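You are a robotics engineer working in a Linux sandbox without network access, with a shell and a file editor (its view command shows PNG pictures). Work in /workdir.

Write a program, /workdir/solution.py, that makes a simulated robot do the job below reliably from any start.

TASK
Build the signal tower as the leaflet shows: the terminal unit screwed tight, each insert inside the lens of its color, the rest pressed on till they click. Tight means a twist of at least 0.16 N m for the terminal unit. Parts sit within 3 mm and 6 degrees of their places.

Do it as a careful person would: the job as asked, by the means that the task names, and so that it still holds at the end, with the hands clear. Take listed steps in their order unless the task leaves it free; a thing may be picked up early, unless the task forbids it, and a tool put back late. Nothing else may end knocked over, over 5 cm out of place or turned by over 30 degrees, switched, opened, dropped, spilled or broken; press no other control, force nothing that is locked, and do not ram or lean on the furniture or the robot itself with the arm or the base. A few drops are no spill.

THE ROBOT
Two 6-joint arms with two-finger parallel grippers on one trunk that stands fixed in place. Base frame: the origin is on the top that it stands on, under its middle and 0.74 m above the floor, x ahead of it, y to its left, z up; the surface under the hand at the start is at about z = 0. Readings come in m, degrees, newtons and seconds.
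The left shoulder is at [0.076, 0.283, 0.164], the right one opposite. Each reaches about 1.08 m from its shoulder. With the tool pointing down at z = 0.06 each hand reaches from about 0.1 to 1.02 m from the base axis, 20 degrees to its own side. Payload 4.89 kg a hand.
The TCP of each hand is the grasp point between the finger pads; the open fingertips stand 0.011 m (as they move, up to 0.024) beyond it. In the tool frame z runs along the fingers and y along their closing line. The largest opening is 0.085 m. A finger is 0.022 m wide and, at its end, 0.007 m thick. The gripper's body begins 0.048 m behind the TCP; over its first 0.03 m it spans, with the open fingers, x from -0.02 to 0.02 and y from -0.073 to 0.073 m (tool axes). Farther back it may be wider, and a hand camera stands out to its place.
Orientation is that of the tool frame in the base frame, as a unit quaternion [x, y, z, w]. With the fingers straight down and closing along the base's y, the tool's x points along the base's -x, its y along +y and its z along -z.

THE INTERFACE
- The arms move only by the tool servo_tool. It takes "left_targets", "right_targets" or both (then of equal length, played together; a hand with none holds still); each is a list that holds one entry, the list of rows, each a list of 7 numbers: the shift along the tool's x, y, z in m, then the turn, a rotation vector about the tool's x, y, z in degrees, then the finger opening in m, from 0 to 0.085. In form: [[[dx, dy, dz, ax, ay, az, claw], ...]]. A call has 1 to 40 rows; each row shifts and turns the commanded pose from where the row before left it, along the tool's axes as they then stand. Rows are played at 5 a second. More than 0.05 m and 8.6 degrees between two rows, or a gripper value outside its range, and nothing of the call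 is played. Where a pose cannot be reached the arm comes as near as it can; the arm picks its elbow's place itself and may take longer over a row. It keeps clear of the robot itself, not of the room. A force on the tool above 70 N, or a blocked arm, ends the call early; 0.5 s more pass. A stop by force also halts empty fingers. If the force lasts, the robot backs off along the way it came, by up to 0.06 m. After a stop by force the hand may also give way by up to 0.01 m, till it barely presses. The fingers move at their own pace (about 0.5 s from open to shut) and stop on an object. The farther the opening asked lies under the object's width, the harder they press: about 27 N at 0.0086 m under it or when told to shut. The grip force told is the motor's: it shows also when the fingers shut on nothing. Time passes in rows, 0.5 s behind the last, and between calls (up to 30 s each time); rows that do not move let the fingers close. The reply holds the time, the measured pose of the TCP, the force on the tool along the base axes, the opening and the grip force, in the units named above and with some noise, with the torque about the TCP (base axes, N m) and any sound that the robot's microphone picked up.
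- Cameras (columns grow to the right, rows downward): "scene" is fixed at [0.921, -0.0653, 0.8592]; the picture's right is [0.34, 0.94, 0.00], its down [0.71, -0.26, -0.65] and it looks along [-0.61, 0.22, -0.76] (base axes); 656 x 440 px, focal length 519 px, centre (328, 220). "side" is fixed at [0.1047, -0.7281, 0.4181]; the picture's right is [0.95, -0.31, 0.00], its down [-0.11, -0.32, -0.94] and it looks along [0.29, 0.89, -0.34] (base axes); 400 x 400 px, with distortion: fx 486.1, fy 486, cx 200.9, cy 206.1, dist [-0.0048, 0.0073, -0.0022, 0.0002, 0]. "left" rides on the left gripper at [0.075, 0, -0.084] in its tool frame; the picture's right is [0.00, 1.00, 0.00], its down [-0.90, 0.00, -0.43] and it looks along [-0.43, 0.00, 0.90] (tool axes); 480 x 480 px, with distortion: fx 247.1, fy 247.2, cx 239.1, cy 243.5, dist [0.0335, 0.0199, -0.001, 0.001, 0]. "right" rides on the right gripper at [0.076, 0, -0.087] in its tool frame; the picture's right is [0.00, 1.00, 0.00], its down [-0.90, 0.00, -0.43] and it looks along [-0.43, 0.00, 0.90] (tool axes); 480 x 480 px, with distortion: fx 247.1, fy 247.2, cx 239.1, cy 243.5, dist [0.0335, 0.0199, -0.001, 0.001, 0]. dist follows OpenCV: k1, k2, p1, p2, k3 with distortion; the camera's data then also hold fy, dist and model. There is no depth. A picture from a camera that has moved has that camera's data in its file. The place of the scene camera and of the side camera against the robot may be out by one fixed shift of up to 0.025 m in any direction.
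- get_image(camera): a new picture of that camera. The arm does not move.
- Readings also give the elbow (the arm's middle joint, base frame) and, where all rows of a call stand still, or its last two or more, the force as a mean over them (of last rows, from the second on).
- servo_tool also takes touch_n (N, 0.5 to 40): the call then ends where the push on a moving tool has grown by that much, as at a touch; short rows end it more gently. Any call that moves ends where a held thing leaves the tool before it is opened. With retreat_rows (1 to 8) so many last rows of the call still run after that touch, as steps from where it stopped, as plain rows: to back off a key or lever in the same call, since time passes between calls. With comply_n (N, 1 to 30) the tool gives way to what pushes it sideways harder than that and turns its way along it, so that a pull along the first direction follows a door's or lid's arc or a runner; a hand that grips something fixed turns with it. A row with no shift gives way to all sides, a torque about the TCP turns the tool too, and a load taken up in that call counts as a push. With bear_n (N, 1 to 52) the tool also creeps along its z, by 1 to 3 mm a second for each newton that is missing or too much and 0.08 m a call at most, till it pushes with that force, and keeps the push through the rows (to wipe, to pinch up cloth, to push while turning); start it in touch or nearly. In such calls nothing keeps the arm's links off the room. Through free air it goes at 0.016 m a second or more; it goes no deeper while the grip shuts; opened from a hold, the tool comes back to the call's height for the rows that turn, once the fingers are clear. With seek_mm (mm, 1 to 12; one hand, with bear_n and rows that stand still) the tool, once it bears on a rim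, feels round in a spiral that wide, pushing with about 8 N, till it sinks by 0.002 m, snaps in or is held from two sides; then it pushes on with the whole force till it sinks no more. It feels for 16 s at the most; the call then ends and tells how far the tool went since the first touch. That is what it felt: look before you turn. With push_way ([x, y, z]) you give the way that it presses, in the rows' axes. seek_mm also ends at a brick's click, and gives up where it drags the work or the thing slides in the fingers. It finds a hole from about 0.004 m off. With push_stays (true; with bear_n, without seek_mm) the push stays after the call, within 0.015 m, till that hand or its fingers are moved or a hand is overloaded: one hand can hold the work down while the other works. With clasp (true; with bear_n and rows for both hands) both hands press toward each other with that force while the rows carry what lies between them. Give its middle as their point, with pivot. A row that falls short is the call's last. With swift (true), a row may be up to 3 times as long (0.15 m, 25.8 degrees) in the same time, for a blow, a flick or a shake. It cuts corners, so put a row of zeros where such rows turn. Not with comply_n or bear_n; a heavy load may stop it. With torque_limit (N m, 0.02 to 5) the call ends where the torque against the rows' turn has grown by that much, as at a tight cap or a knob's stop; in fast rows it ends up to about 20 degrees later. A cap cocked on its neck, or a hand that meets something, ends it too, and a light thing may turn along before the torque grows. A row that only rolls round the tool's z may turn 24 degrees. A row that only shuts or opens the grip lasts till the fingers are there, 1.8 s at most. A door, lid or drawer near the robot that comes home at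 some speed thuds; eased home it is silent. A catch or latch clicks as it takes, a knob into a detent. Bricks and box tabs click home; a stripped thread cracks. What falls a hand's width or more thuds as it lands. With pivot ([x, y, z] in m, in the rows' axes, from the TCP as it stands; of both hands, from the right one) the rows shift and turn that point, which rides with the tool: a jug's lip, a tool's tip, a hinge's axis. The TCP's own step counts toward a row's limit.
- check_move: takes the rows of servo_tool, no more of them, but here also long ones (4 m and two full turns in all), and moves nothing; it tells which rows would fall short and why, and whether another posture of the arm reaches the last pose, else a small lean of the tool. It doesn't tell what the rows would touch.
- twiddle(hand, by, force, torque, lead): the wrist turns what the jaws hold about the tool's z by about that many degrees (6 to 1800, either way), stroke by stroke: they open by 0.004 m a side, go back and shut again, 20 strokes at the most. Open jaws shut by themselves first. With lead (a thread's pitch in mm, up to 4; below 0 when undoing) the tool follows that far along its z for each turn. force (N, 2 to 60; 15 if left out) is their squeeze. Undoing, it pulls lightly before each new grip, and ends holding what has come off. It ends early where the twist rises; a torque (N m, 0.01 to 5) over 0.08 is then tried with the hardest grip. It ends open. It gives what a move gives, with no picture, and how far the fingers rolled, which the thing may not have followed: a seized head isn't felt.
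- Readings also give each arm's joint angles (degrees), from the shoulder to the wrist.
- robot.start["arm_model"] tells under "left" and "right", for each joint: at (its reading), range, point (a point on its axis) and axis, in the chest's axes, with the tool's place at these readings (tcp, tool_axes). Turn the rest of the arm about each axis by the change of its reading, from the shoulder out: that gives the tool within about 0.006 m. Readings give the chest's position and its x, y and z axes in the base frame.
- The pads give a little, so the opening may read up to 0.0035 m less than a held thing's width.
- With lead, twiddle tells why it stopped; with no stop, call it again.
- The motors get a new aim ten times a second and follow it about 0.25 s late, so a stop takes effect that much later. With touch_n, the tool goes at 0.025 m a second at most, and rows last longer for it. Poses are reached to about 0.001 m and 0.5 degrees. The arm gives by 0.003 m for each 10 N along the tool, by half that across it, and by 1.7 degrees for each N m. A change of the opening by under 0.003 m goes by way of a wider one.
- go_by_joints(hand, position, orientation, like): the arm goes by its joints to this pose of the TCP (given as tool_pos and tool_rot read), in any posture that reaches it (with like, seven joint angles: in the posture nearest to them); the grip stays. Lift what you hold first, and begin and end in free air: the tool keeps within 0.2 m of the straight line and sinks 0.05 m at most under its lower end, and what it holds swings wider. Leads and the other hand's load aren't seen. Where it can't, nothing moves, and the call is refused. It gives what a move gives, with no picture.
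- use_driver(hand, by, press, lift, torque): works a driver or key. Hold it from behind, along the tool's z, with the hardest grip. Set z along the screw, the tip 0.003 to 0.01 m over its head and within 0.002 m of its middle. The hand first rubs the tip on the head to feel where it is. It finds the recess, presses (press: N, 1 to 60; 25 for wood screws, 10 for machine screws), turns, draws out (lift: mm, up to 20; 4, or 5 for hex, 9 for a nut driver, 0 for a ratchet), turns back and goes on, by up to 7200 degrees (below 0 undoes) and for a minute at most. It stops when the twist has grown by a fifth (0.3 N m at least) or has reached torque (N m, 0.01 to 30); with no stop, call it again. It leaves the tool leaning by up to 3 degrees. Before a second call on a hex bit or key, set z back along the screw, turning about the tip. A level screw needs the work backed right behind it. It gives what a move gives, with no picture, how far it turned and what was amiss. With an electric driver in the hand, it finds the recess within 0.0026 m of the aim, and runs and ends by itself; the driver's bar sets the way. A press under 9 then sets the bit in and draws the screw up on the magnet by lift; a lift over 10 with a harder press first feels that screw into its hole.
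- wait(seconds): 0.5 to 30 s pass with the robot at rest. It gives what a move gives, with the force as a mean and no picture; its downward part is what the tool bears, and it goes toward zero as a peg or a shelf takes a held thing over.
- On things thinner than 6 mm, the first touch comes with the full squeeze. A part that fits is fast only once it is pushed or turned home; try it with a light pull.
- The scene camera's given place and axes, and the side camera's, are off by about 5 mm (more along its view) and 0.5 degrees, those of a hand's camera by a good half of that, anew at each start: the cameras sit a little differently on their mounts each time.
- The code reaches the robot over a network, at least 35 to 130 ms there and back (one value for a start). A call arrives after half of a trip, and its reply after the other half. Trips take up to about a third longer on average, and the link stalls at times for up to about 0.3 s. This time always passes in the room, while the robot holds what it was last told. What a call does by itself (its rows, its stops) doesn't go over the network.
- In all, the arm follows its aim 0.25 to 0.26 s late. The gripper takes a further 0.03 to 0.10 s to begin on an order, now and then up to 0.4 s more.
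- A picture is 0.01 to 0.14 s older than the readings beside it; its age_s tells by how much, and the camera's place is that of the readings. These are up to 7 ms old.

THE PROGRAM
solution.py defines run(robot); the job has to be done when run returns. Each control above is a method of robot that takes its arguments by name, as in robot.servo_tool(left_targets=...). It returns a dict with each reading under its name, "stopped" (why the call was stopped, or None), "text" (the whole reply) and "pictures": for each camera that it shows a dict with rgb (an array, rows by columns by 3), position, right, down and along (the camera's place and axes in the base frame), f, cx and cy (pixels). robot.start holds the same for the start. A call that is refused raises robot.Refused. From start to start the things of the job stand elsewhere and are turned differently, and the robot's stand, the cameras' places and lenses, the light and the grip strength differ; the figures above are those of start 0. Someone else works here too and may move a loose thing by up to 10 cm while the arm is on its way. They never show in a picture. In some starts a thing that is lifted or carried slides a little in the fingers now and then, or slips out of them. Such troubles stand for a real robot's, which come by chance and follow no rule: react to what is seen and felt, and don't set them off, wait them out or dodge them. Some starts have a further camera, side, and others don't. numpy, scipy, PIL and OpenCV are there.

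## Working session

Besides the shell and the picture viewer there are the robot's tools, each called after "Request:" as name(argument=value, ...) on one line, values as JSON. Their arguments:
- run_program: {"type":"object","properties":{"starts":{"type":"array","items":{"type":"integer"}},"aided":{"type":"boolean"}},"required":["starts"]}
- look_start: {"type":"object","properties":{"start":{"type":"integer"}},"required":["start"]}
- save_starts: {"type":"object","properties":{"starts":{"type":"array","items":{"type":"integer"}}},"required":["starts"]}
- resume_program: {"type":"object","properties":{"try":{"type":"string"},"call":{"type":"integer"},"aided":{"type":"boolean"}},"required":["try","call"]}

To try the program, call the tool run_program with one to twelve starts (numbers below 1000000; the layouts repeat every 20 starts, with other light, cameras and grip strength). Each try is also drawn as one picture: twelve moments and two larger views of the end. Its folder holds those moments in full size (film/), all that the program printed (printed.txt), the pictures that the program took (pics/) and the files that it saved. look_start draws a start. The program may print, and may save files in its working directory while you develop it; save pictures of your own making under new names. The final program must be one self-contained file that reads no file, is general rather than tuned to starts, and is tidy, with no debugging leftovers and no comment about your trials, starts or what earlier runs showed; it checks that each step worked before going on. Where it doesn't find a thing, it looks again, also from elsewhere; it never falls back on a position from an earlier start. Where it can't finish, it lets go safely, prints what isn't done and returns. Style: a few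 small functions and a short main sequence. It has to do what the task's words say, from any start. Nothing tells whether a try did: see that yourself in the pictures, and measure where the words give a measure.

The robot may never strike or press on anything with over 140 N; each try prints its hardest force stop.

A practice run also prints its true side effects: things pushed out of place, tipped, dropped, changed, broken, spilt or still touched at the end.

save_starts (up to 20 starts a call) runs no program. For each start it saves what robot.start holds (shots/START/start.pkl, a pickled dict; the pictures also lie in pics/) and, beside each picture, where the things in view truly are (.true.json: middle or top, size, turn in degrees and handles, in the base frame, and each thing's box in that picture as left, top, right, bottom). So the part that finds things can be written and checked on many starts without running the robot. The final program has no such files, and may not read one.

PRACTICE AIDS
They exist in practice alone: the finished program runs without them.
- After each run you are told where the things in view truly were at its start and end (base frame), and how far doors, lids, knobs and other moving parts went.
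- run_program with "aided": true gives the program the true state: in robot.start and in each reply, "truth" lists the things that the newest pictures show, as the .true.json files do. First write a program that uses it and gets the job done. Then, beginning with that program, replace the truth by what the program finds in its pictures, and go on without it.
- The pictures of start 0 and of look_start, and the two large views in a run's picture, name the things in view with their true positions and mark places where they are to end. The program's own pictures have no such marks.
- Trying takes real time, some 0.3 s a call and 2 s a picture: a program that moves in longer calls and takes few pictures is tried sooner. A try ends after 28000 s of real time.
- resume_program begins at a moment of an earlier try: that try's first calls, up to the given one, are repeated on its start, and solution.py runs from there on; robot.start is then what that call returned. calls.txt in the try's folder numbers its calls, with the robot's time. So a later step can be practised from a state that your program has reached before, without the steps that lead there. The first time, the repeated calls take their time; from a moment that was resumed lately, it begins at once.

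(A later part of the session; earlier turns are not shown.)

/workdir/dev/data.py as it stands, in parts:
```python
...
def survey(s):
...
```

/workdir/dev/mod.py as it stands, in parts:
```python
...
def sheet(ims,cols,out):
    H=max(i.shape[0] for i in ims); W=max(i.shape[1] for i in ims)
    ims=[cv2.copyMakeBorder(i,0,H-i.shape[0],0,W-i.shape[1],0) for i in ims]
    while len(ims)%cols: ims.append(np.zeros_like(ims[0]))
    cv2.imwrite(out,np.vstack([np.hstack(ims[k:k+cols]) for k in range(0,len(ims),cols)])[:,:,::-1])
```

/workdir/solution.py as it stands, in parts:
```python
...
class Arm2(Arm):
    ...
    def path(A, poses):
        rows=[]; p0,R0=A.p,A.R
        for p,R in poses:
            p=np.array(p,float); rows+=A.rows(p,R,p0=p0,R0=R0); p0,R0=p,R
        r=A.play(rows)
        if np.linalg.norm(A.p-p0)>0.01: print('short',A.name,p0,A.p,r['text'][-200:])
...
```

View /workdir/tmp/a.png

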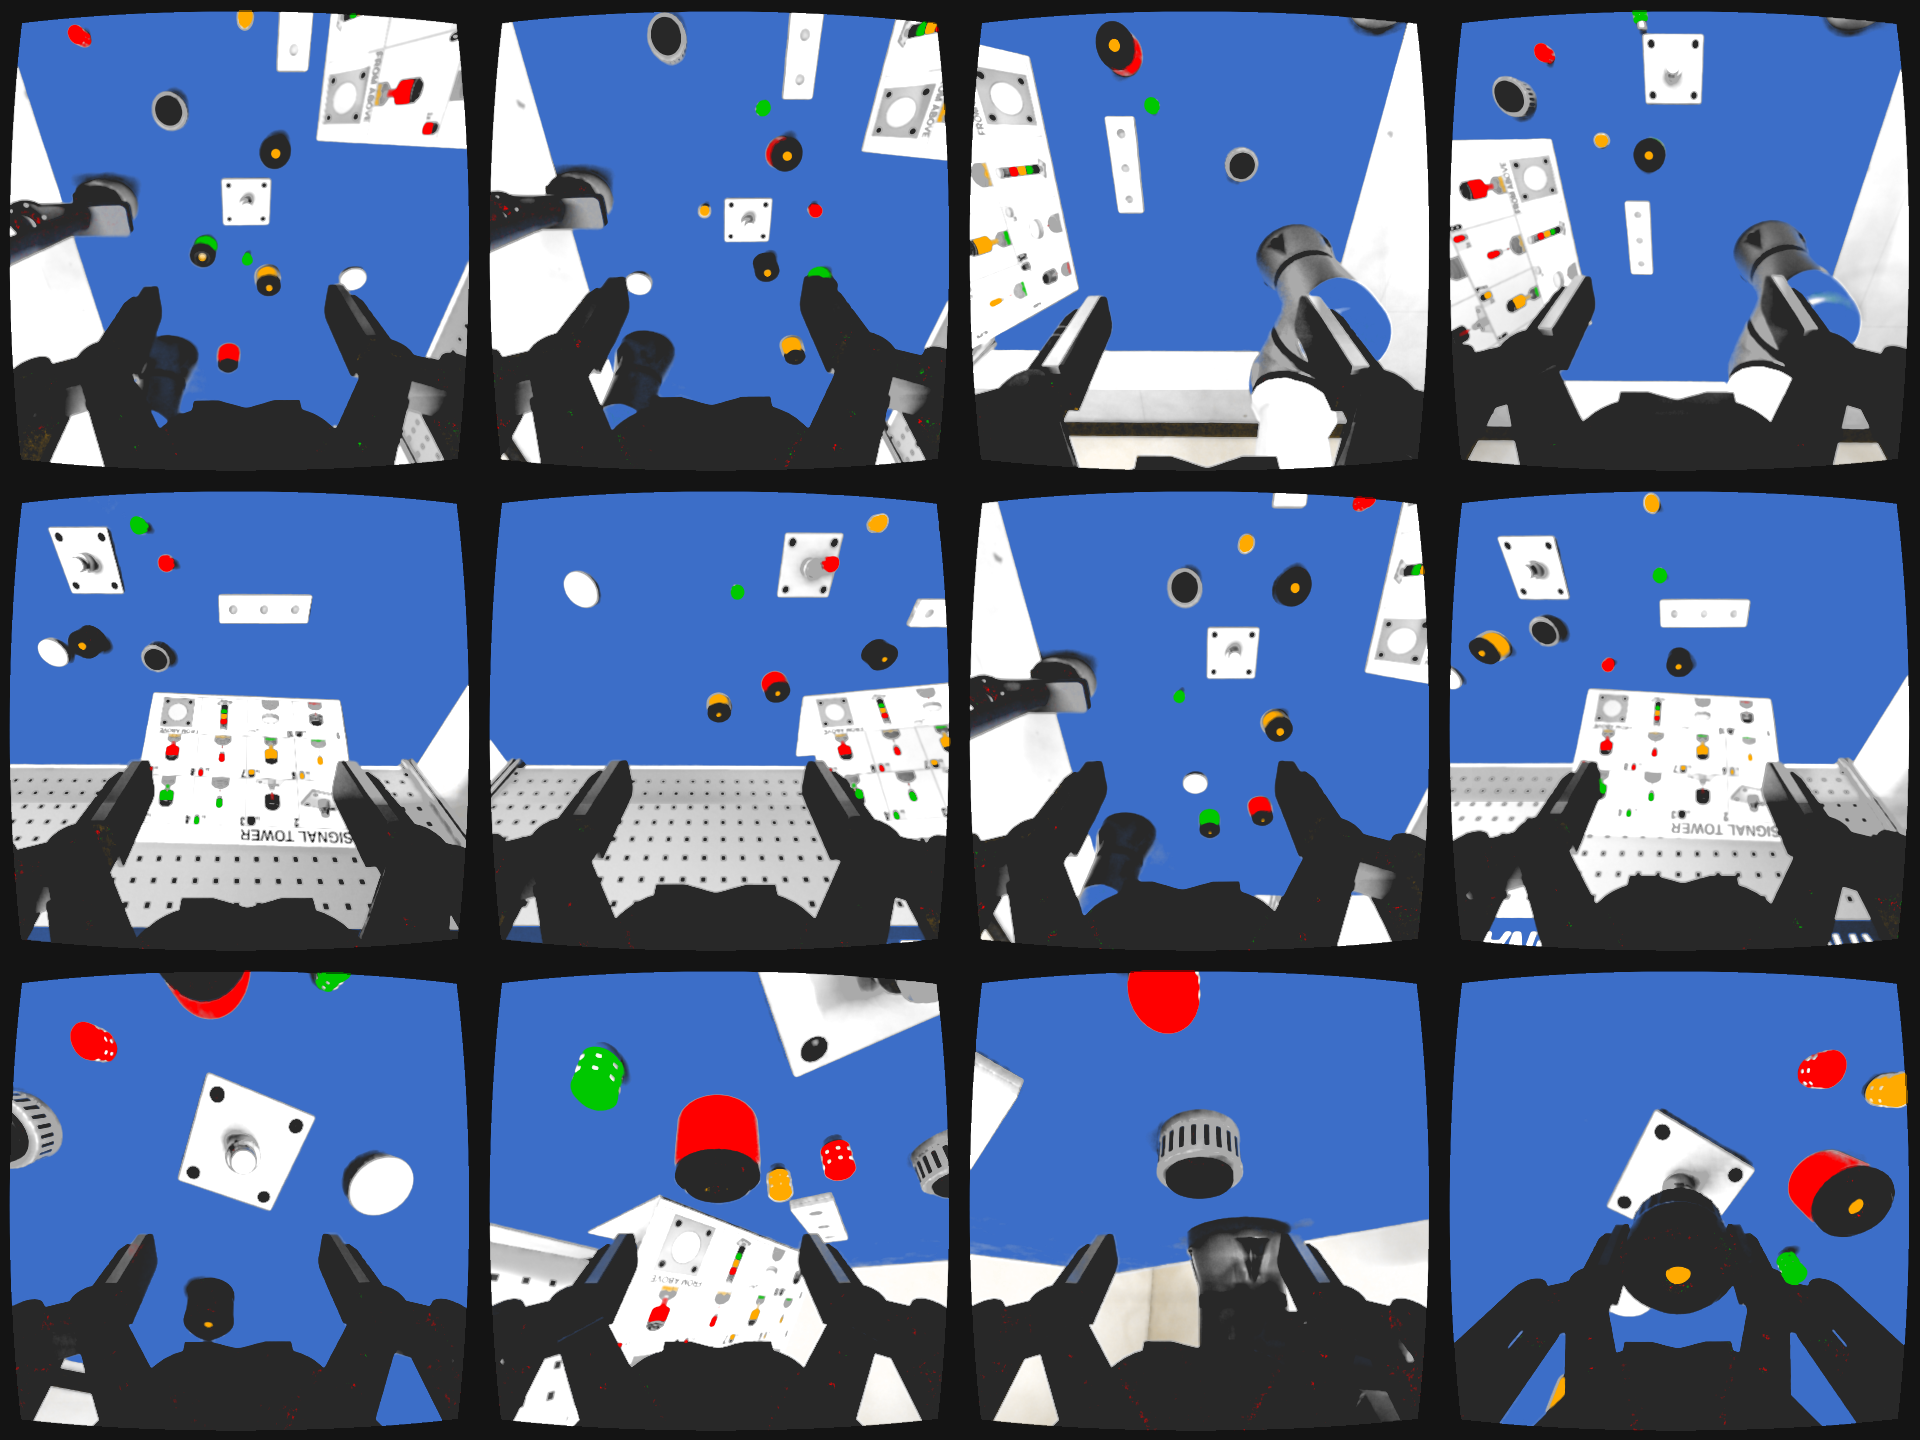

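```bash
cd /workdir && cat > src/a_things.py <<'EOF'
"""Builds the signal tower of the leaflet: terminal unit, three inserts with their lenses, buzzer, cap.

Things are found by drawing their shapes into the pictures of the hand cameras and moving them till
the colors agree. A pose is (x, y, z, yaw, lean) in m and degrees, of a thing's middle or of a TCP.
"""
import itertools

import cv2
import numpy as np
from scipy import ndimage, optimize
from scipy.spatial.transform import Rotation

# ---------------------------------------------------------------- the things

NOTHING, DARK, LIGHT, PLAIN, WHITE, RED, AMBER, GREEN, ANY = range(9)
ANGLES = np.linspace(0, 2 * np.pi, 24, endpoint=False)
CIRCLE = np.c_[np.cos(ANGLES), np.sin(ANGLES), 0 * ANGLES]
SQUARE = np.sign(CIRCLE + [1e-6, 1e-6, 0])
SCREWS = np.array([[x, y, 8.6] for x in (-32.6, 32.6) for y in (-32.6, 32.6)])


def cos(degrees):
    return np.cos(np.radians(degrees))


def sin(degrees):
    return np.sin(np.radians(degrees))


def wrap(degrees):
    return (degrees + 180) % 360 - 180


def frame(pose):
    """Axes of a pose; with a positive lean the top leans against the direction of the yaw."""
    return Rotation.from_euler('yz', np.asarray(pose)[..., [4, 3]] * [-1, 1], degrees=True).as_matrix()


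def turned(*profile, at=(0, 0)):
    """Convex pieces (corners, color) of a round body; profile: (height, radius, color from there on) in mm."""
    rings = [(CIRCLE * radius + [*at, z]) / 1000 for z, radius, _ in profile]
    return [(np.r_[low, high], step[2]) for low, high, step in zip(rings, rings[1:], profile)]


def slab(half_x, half_y, height, color, ridge=None):
    """The convex piece of a box in mm, or of a wedge with its ridge at this x."""
    foot = SQUARE * [half_x, half_y, 0]
    top = foot + [0, 0, height] if ridge is None else foot * [0, 1, 0] + [ridge, 0, height]
    return [(np.r_[foot, top] / 1000, color)]


class Thing:
    """A shape of convex pieces, listed from the bottom up, and its pose once it is found."""

    def __init__(self, name, pieces):
        corners = np.array([piece[0] for piece in pieces])
        self.name, self.colors, self.pose = name, [piece[1] for piece in pieces], None
        self.radius, _, self.height = corners.max((0, 1))
        self.corners = corners - [0, 0, self.height / 2]
        self.levels = np.maximum.accumulate(self.corners[:, :, 2].mean(1)) + 1e-6 * np.arange(len(pieces))


class Fixture(Thing):
    """A thing that stays where it is; steps: the boxes (x, half x, half y, top) in mm that it fills."""
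    postures = [(yaw, 0) for yaw in range(-45, 46, 15)]

    def __init__(self, name, pieces, steps):
        super().__init__(name, pieces)
        self.steps = np.array(steps) / 1000

    def resting(self, x, y, yaw, lean, support):
        return np.array([x, y, self.height / 2, yaw, lean])

    def blocks(self):
        x, y, _, yaw, _ = self.pose
        return [(x + at * cos(yaw), y + at * sin(yaw), yaw, half_x, half_y, 0, top) for at, half_x, half_y, top in self.steps]


class Part(Thing):
    """A part of the tower; hold: where over its foot the pads take it, rise: what it adds to the tower."""
    postures = [(0, 0), (0, 180)] + [(yaw, 90) for yaw in range(0, 360, 30)]

    def __init__(self, name, pieces, hold, rise):
        super().__init__(name, pieces)
        self.hold, self.rise = hold, rise

    def resting(self, x, y, yaw, lean, support):
        """Its pose where it stands, lies or leans on a surface."""
        return np.array([x, y, support + abs(cos(lean)) * self.height / 2 + abs(sin(lean)) * self.radius, yaw, lean])

    def blocks(self):
        x, y, z, yaw, lean = self.pose
        top = z + self.resting(x, y, yaw, lean, 0)[2]
        if abs(sin(lean)) > 0.9:
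            return [(x, y, yaw, self.height / 2 + abs(cos(lean)) * self.radius, self.radius, 0, top)]
        return [(x, y, yaw, abs(sin(lean)) * self.height / 2, 0, self.radius, top)]


def socket(z):
    """The black spigot of a module, with the gold contact in its socket."""
    return turned((z, 20.5, DARK), (z + 7, 20.5, DARK)) + turned((z + 1, 4.5, AMBER), (z + 1, 4.5, AMBER))


def insert(name, color):
    shape = turned((0, 6, PLAIN), (7.5, 6, color), (7.5, 9.5, color), (28.5, 9.5, color), (31, 7, color))
    return Part(name + ' insert', shape, hold=0.0195, rise=0)


def lens(name, color):
    shape = turned((0, 26.5, color), (36, 26.5, DARK), (44, 26.5, DARK)) + socket(44)
    return Part(name + ' lens', shape, hold=0.028, rise=0.044)


def kit():
    """The parts in the leaflet's order."""
    terminal = turned((0, 26.5, DARK), (36, 26.5, DARK)) + socket(36)
    buzzer = turned((0, 26.5, PLAIN), (30, 26.5, LIGHT), (30, 26.5, DARK)) + socket(30)[:1]
    cap = turned((0, 26.5, PLAIN), (15.5, 26.5, WHITE), (20, 12, WHITE))
    return [Part('terminal unit', terminal, hold=0.021, rise=0.036),
            insert('green', GREEN), lens('green', GREEN), insert('amber', AMBER), lens('amber', AMBER),
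            insert('red', RED), lens('red', RED),
            Part('buzzer', buzzer, hold=0.018, rise=0.030), Part('top cap', cap, hold=0.009, rise=0.020)]


def fixtures():
    """The leaflet on its stand, the base plate with its post, and the lamp stand."""
    screws = [turned((8.1, 5.4, DARK), (9.5, 4.5, DARK), at=screw[:2])[0] for screw in SCREWS]
    post = turned((8, 13, PLAIN), (30, 13, PLAIN)) + turned((30, 10, PLAIN), (44, 10, PLAIN))
    stairs = [(7.5 * k, 100 - 7.5 * k, 213, 27 * (k + 1)) for k in range(10)]
    return (Fixture('leaflet', slab(96, 210, 265, ANY, ridge=50), stairs),
            Fixture('base plate', slab(44.5, 44.5, 8, LIGHT) + screws + post, [(0, 45, 45, 8), (0, 12, 12, 44)]),
            Fixture('lamp stand', slab(22.5, 80, 12, LIGHT), [(0, 23, 80, 12)]))


EOF
cat > src/c_body.py <<'EOF'
# ---------------------------------------------------------------- the robot's body

SHOULDERS = {'left': np.array([0.06, 0.42, 0.164]), 'right': np.array([0.06, -0.42, 0.164])}
UPPER_ARM, FOREARM, WRIST_SIDE, WRIST_LINK, HAND = 0.425, 0.392, 0.134, 0.1, 0.242
DOWN = np.diag([-1.0, 1.0, -1.0])
UP = np.array([0.0, 0.0, 1.0])
TRUNK = [(0, 0, 0, 0, 0, 0.048, 0.09), (0, 0, 0, 0.052, 0.028, 0, 0.125), (-0.025, 0, 0, 0.02, 0, 0.025, 1.0)]


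def rod(start, end, radius, count):
    """Balls (x, y, z, radius) from one point to another."""
    centres = np.linspace(start, end, count, axis=-2)
    return np.concatenate([centres, np.full(centres.shape[:-1] + (1,), radius)], -1)


def fingertip(opening):
    """How far the fingertips stand beyond the TCP."""
    return np.interp(opening, [0.02, 0.055, 0.07, 0.085], [0.024, 0.0205, 0.017, 0.011])


def hand_balls(opening):
    """Balls in the tool's frame that fill the pads (the first 20), the knuckles, the palm and the camera."""
    tip, y = fingertip(opening), opening / 2
    pads = [rod([x, s * (y + 0.003), tip - 0.005], [x, s * (y + 0.007), tip - 0.04], 0.0058, 5)
            for x in (-0.0055, 0.0055) for s in (-1, 1)]
    knuckles = [rod([0, s * (y + 0.011), tip - 0.055], [0, s * 0.046, -0.08], 0.021, 3) for s in (-1, 1)]
    return np.concatenate(pads + knuckles + [rod([0, 0, -0.085], [0, 0, -0.2], 0.04, 5),
                                             rod([-0.033, 0, -0.1], [0.081, 0, -0.1], 0.027, 3)])


def heading(hand, wrist):
    """The direction in degrees of the plane in which the arm bends."""
    x, y = (wrist - SHOULDERS[hand])[..., :2].T
    side = np.sign(SHOULDERS[hand][1])
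    return np.degrees(np.arctan2(y, x) + side * np.arcsin(np.minimum(1, WRIST_SIDE / np.hypot(x, y))))


def body(hand, poses, balls):
    """The balls of the hand and the arm at each of these TCP poses, and whether the joints reach it."""
    shoulder, axes = SHOULDERS[hand], frame(poses) @ DOWN
    wrist = poses[:, :3] - HAND * axes[:, :, 2]
    angle, side = heading(hand, wrist), np.sign(shoulder[1])
    across = np.c_[-sin(angle), cos(angle), 0 * angle]
    link = np.cross(axes[:, :, 2], across)
    bend = np.linalg.norm(link, axis=1)
    link /= bend[:, None] + 1e-9
    inward = -side * WRIST_SIDE * across
    end = wrist - WRIST_LINK * link - inward
    span = np.linalg.norm(end - shoulder, axis=1, keepdims=True)
    along, aim = (span ** 2 + UPPER_ARM ** 2 - FOREARM ** 2) / (2 * span), (end - shoulder) / span
    elbow = shoulder + along * aim + np.sqrt(np.maximum(0, UPPER_ARM ** 2 - along ** 2)) * np.cross(aim, across)
    reached = ((0.168 < span[:, 0]) & (span[:, 0] < 0.806) & (bend > 0.4) & (abs(angle) < 168)
               & (np.hypot(*(wrist - shoulder)[:, :2].T) > 0.17) & ((axes[:, :, 0] * link).sum(1) < cos(14)))
    tool = np.dstack([poses[:, None, :3] + balls[:, :3] @ axes.transpose(0, 2, 1), np.tile(balls[:, 3], (len(poses), 1))])
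    links = [rod(end + inward, wrist, 0.062, 3), rod(end, end + inward, 0.08, 3), rod(elbow, end, 0.07, 7),
             rod(shoulder + inward, elbow + inward, 0.075, 6)]
    return np.concatenate([tool] + links, 1), reached


def clearance(hand, poses, balls, blocks):
    """The least distance of hand and arm from the bench and the blocks at each pose; -1 out of reach.

    A block stands on the bench: (x, y, yaw, half x, half y, rounding, top).
    """
    spheres, reached = body(hand, poses, balls)
    x, y, z, radius = np.moveaxis(spheres, 2, 0)
    gap = z - radius + 0.03 * (np.arange(z.shape[1]) < 20)
    for at_x, at_y, yaw, half_x, half_y, rounding, top in blocks:
        u = abs((x - at_x) * cos(yaw) + (y - at_y) * sin(yaw)) - half_x
        v = abs((y - at_y) * cos(yaw) - (x - at_x) * sin(yaw)) - half_y
        aside = np.hypot(np.maximum(u, 0), np.maximum(v, 0)) - rounding
        gap = np.minimum(gap, np.hypot(np.maximum(aside, 0), np.maximum(z - top, 0)) - radius)
    return np.where(reached, gap.min(1), -1)


def sweep(hand, start, goal, per_row=1):
    """Poses from one pose to another that go round the arm's foot, spaced for the rows of a move."""
    ends = np.array([start, goal], float)
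    facing = heading(hand, ends[:, :3] - HAND * (frame(ends) @ DOWN)[:, :, 2])
    x, y = (ends[:, :2] - SHOULDERS[hand][:2]).T
    polar = np.c_[np.degrees(np.arctan2(y, x)), np.hypot(x, y), ends[:, 2], facing + wrap(ends[:, 3] - facing), ends[:, 4]]
    change = polar[1] - polar[0]
    length = np.linalg.norm([np.radians(change[0]) * polar[:, 1].max(), change[1], change[2]])
    rows = int(max(length / 0.04, np.hypot(change[3], change[4]) / 8)) + 1
    bearing, distance, *rest = np.linspace(*polar, rows * per_row + 1)[1:].T
    return np.column_stack([SHOULDERS[hand][:2] + np.c_[distance * cos(bearing), distance * sin(bearing)], *rest])


EOF
python3 - <<'EOF'
import sys; sys.path.insert(0,'/workdir/dev')
from mod import *; from data import *
def pose_of(r,h):
    R=Rotation.from_quat(r[h+'_tool_rot']).as_matrix()@DOWN
    yaw=np.degrees(np.arctan2(-R[0,1],R[1,1])); lean=np.degrees(np.arctan2(R[2,0],R[2,2]))
    return np.r_[r[h+'_tool_pos'],yaw,lean]
log,T=survey(0)
for e in log[::2]:
    for h in ('left','right'):
        p=pose_of(e['read'],h); b,ok=body(h,p[None],hand_balls(0.085))
        print(h,np.round(p,3),ok,np.round(b[0,-13,:3],3),e['read'][h+'_elbow'])
EOF
```

```text
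left [ 0.359  0.3    0.419  0.09  11.934] [ True] [-0.17   0.407  0.521] [-0.1688, 0.4008, 0.519]
right [  -0.248   -0.641    0.384 -144.725    0.402] [ True] [ 0.191 -0.385  0.567] [0.1924, -0.3917, 0.569]
left [ 0.358 -0.302  0.42  -0.09  11.934] [False] [0.211 0.149 0.455] [0.2059, 0.1431, 0.4527]
right [  -0.248   -0.641    0.384 -144.725    0.402] [ True] [ 0.191 -0.385  0.567] [0.1924, -0.3917, 0.569]
left [ 2.5100e-01  5.0000e-02  3.8200e-01 -9.0162e+01  1.6200e-01] [ True] [-0.009  0.486  0.578] [-0.0147, 0.4821, 0.5793]
right [  -0.248   -0.641    0.384 -144.725    0.402] [ True] [ 0.191 -0.385  0.567] [0.1924, -0.3917, 0.569]
left [ -0.252   0.637   0.383 145.087   0.287] [ True] [0.19  0.387 0.567] [0.194, 0.3952, 0.5659]
right [ 0.358  0.     0.421  0.228 12.048] [ True] [ 0.047 -0.433  0.589] [0.0419, -0.4287, 0.5882]
left [ -0.252   0.637   0.383 145.087   0.287] [ True] [0.19  0.387 0.567] [0.1925, 0.3945, 0.567]
right [ 0.249  0.249  0.38  89.838  0.   ] [ True] [ 0.15  -0.242  0.539] [0.1426, -0.2365, 0.5355]
```

```bash
cd /workdir && cat > src/b_vision.py <<'EOF'
# ---------------------------------------------------------------- seeing

GRID = np.stack(np.meshgrid(np.arange(-0.1, 0.9, 0.004), np.arange(-0.9, 0.9, 0.004), [0.0], indexing='ij'), -1)[:, :, 0]
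SLIDE = [[0.004, 0, 0, 0, 0], [0, 0.004, 0, 0, 0]]
RISE, SPIN, TIP = [0, 0, 0.004, 0, 0], [0, 0, 0, 10, 0], [0, 0, 0, 0, 8]


def ramp(value, zero, one):
    return np.clip((value - zero) / (one - zero), 0, 1)


def color_shares(rgb):
    """For each pixel, from 0 to 1: how well it agrees with each color. The blue mat sets the white balance."""
    rgb = cv2.GaussianBlur(rgb.astype(np.float32), (0, 0), 0.6) + 4
    blue = (rgb[..., 2] > 1.35 * rgb[..., 0]) & (rgb[..., 2] > 1.1 * rgb[..., 1]) & (rgb[..., 2] > 60)
    rgb /= np.median(rgb[blue], 0) if blue.any() else rgb.mean()
    u, v, glow = np.log(rgb[..., 0] / rgb[..., 1]), np.log(rgb[..., 1] / rgb[..., 2]), rgb.mean(2)
    clear = ((np.hypot(u, v) < 0.08) & (glow > 0.5)).astype(np.float32)
    glow = np.log(glow * (cv2.blur(clear, (81, 81)) + 0.01) / (cv2.blur(glow * clear, (81, 81)) + 0.01))
    red = ramp(u - v, 0.15, 0.5)
    green = ramp(v - u, 0.15, 0.5) * ramp(u, 0.3, 0.1)
    amber = ramp(v, 0.4, 0.75) * ramp(u, 0.25, 0.45) * (1 - red)
    rest = np.maximum(0, 1 - red - green - amber)
    mat = rest * ramp(u + v, 0.36, 0.12) * ramp(glow, -1.2, -0.6)
    plain = rest - mat
    dark, white = plain * ramp(glow, -0.25, -0.65), plain * ramp(glow, 0.0, 0.35)
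    return np.dstack([0 * mat + 0.5, dark, plain - dark, plain, white, red, amber, green, 1 - mat])


class View:
    """An undistorted picture of a hand camera, as evidence from -100 to 100 for each color."""

    def __init__(self, picture, mount):
        self.given_axes = Rotation.from_matrix(np.array([picture[k] for k in ('right', 'down', 'along')]).T)
        self.given_place = np.array(picture['position'])
        self.lens = np.array([[picture['f'], 0, picture['cx']], [0, picture['fy'], picture['cy']], [0, 0, 1]])
        raw, bend = np.ascontiguousarray(picture['rgb']), np.array(picture['dist'])
        self.rgb = cv2.undistort(raw, self.lens, bend)
        self.usable = cv2.undistort(np.full(raw.shape[:2], 255, np.uint8), self.lens, bend) == 255
        self.evidence = np.round(200 * color_shares(self.rgb) - 100).astype(np.int8)
        self.remount(mount)

    def remount(self, mount):
        """Applies the camera's shift and turn on its mount, both in its own axes."""
        self.place = self.given_place + self.given_axes.apply(mount[:3])
        self.axes = (self.given_axes * Rotation.from_rotvec(mount[3:])).as_matrix()

    def project(self, points):
        seen = (points - self.place) @ self.axes
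        flat = np.clip(seen[..., :2] / np.maximum(seen[..., 2:], 0.001), -50, 50)
        return flat * self.lens.diagonal()[:2] + self.lens[:2, 2]

    def sample(self, image, points):
        """The values of an image where a grid of points shows; 0 outside."""
        return cv2.remap(image.astype(np.float32), self.project(points).astype(np.float32), None, cv2.INTER_LINEAR)

    def draw(self, thing, pose):
        """The window of the picture that a thing takes up, and its colors in there."""
        axes = frame(pose)
        pixels = self.project(thing.corners @ axes.T + pose[:3])
        low = np.clip(pixels.min((0, 1)) - 4, 0, self.usable.shape[::-1]).astype(int)
        high = np.clip(pixels.max((0, 1)) + 5, 0, self.usable.shape[::-1]).astype(int)
        canvas = np.zeros((high - low)[::-1], np.uint8)
        if canvas.size:
            for k in np.argsort(-abs(thing.levels - (self.place - pose[:3]) @ axes[:, 2])):
                paint(canvas, pixels[k] - low, thing.colors[k])
        return np.s_[low[1]:high[1], low[0]:high[0]], canvas

    def hide_balls(self, balls):
        """Takes the robot's own body out of the evidence."""
        hidden = np.zeros(self.usable.shape, np.uint8)
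        for *centre, radius in balls:
            sight = centre - self.place
            if sight @ self.axes[:, 2] > radius:
                paint(hidden, self.project(centre + radius * CIRCLE[:, :2] @ np.linalg.svd([sight])[2][1:]), 1)
        self.usable &= hidden == 0

    def without(self, known):
        """A copy in which known parts hide what they cover, and known fixtures speak for nothing else."""
        view = copy.copy(self)
        view.usable, view.evidence = self.usable.copy(), self.evidence.copy()
        for thing in known:
            window, canvas = self.draw(thing, thing.pose)
            if not canvas.size:
                continue
            covered = cv2.dilate(canvas, np.ones((5, 5))) > 0
            if isinstance(thing, Part):
                view.usable[window] &= ~covered
            else:
                evidence = view.evidence[window]
                covered &= cv2.dilate((np.take_along_axis(evidence, canvas[..., None], 2) > 0).astype(np.uint8), np.ones((5, 5))) > 0
                evidence[covered] = np.minimum(evidence[covered], 0)
        return view

    def agreement(self, thing, pose):
        """Agreeing less disagreeing pixels of a thing at this pose, and the number of its usable pixels."""
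        window, canvas = self.draw(thing, pose)
        canvas = canvas * self.usable[window]
        return np.take_along_axis(self.evidence[window], canvas[..., None], 2).sum() / 100, np.count_nonzero(canvas)


def paint(canvas, pixels, value):
    cv2.fillConvexPoly(canvas, cv2.convexHull(np.round(pixels * 16).astype(np.int32)), value, shift=4)


def score(thing, pose, views):
    return sum(view.agreement(thing, pose)[0] for view in views)


def quality(thing, pose, views):
    """From -1 to 1: how well the usable pixels of a thing agree with it."""
    agree, count = np.sum([view.agreement(thing, pose) for view in views], 0)
    return agree / (count + 20)


def fit(thing, pose, views, steps, finest=0.05):
    """The pose that agrees best, sought from this one along the given steps."""
    steps = np.array(steps, float)
    start = np.r_[np.zeros((1, len(steps))), np.eye(len(steps))]
    best = optimize.minimize(lambda amounts: -score(thing, pose + amounts @ steps, views), start[0], method='Nelder-Mead',
                             options=dict(initial_simplex=start, xatol=finest, fatol=np.inf, maxfev=100 * len(steps)))
    return pose + best.x @ steps


def filled(views, z):
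    """Over the grid at this height: 1 where all views show something, 0 where they show the mat, nan where none looks."""
    seen = sum(view.sample(view.usable, GRID + [0, 0, z]) for view in views)
    stuff = sum(view.sample(view.usable * (view.evidence[..., ANY] > 0), GRID + [0, 0, z]) for view in views)
    return stuff / np.where(seen > 0.5, seen, np.nan)


def lumps(cells, least):
    """The middles of the lumps among these grid cells that are at least this wide, the widest first."""
    depth, found = ndimage.gaussian_filter(ndimage.distance_transform_edt(cells) * 0.004, 0.7), []
    while depth.max() > least / 2 and len(found) < 16:
        middle = GRID[np.unravel_index(depth.argmax(), depth.shape)]
        depth[np.linalg.norm(GRID - middle, axis=2) < 1.1 * depth.max() + 0.006] = 0
        found.append(middle[:2])
    return found


EOF
sed -i 's/^import itertools/import copy\nimport itertools/' src/a_things.py
python3 - <<'EOF'
import re
s=open('/workdir/src/c_body.py').read()
s=s.replace("""TRUNK = [(0, 0, 0, 0, 0, 0.048, 0.09), (0, 0, 0, 0.052, 0.028, 0, 0.125), (-0.025, 0, 0, 0.02, 0, 0.025, 1.0)]
""","")
s=s.replace('''def fingertip(''','''TRUNK = np.r_[rod([0, 0, 0.01], [0, 0, 0.09], 0.054, 4), rod([-0.02, 0, 0.13], [-0.07, 0, 0.73], 0.035, 18)]
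FEET = {hand: rod(shoulder * [1, 1, 0], shoulder, 0.08, 4) for hand, shoulder in SHOULDERS.items()}


def fingertip(''').replace('0.806','0.81')
open('/workdir/src/c_body.py','w').write(s)
EOF
cat >> dev/mod.py <<'EOF'
def pose_of(r,h):
    R=Rotation.from_quat(r[h+'_tool_rot']).as_matrix()@DOWN
    yaw=np.degrees(np.arctan2(-R[0,1],R[1,1])); lean=np.degrees(np.arctan2(R[2,0],R[2,2]))
    return np.r_[r[h+'_tool_pos'],yaw,lean]
def view_of(e,mount=np.zeros(6)):
    v=View(e['pic'],mount)
    v.hide_balls(np.concatenate([TRUNK,*FEET.values()]+[body(h,pose_of(e['read'],h)[None],hand_balls(e['read'][h+'_width']))[0][0] for h in SHOULDERS]))
    return v
EOF
cat > tmp/t1.py <<'EOF'
import sys; sys.path.insert(0,'dev')
from mod import *; from data import *; from cam import load
import time
ims=[]
for s,k in ((5,4),(5,3),(5,8),(5,9),(13,4),(13,9),(13,1),(13,0)):
    log,T=survey(s); t=time.time(); v=view_of(log[k]); print(time.time()-t); im=v.rgb.copy(); im[~v.usable,0]=150; ims.append(im)
for s in (5,13):
    log,T=survey(s); vs=[view_of(e) for e in log]; t=time.time(); f=filled(vs,0.01); print(time.time()-t)
    im=np.dstack([np.nan_to_num(f,nan=0.5),np.nan_to_num(f,nan=0),np.nan_to_num(f,nan=0)]); ims.append((im[::-1,::-1]*255).astype(np.uint8))
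sheet(ims,4,'tmp/a.png')
EOF
python3 tmp/t1.py
```

```text
0.0960991382598877
0.058937788009643555
0.05947613716125488
0.05982518196105957
0.06723570823669434
0.061585187911987305
0.057981014251708984
0.05498981475830078
0.16980648040771484
0.18398141860961914
```

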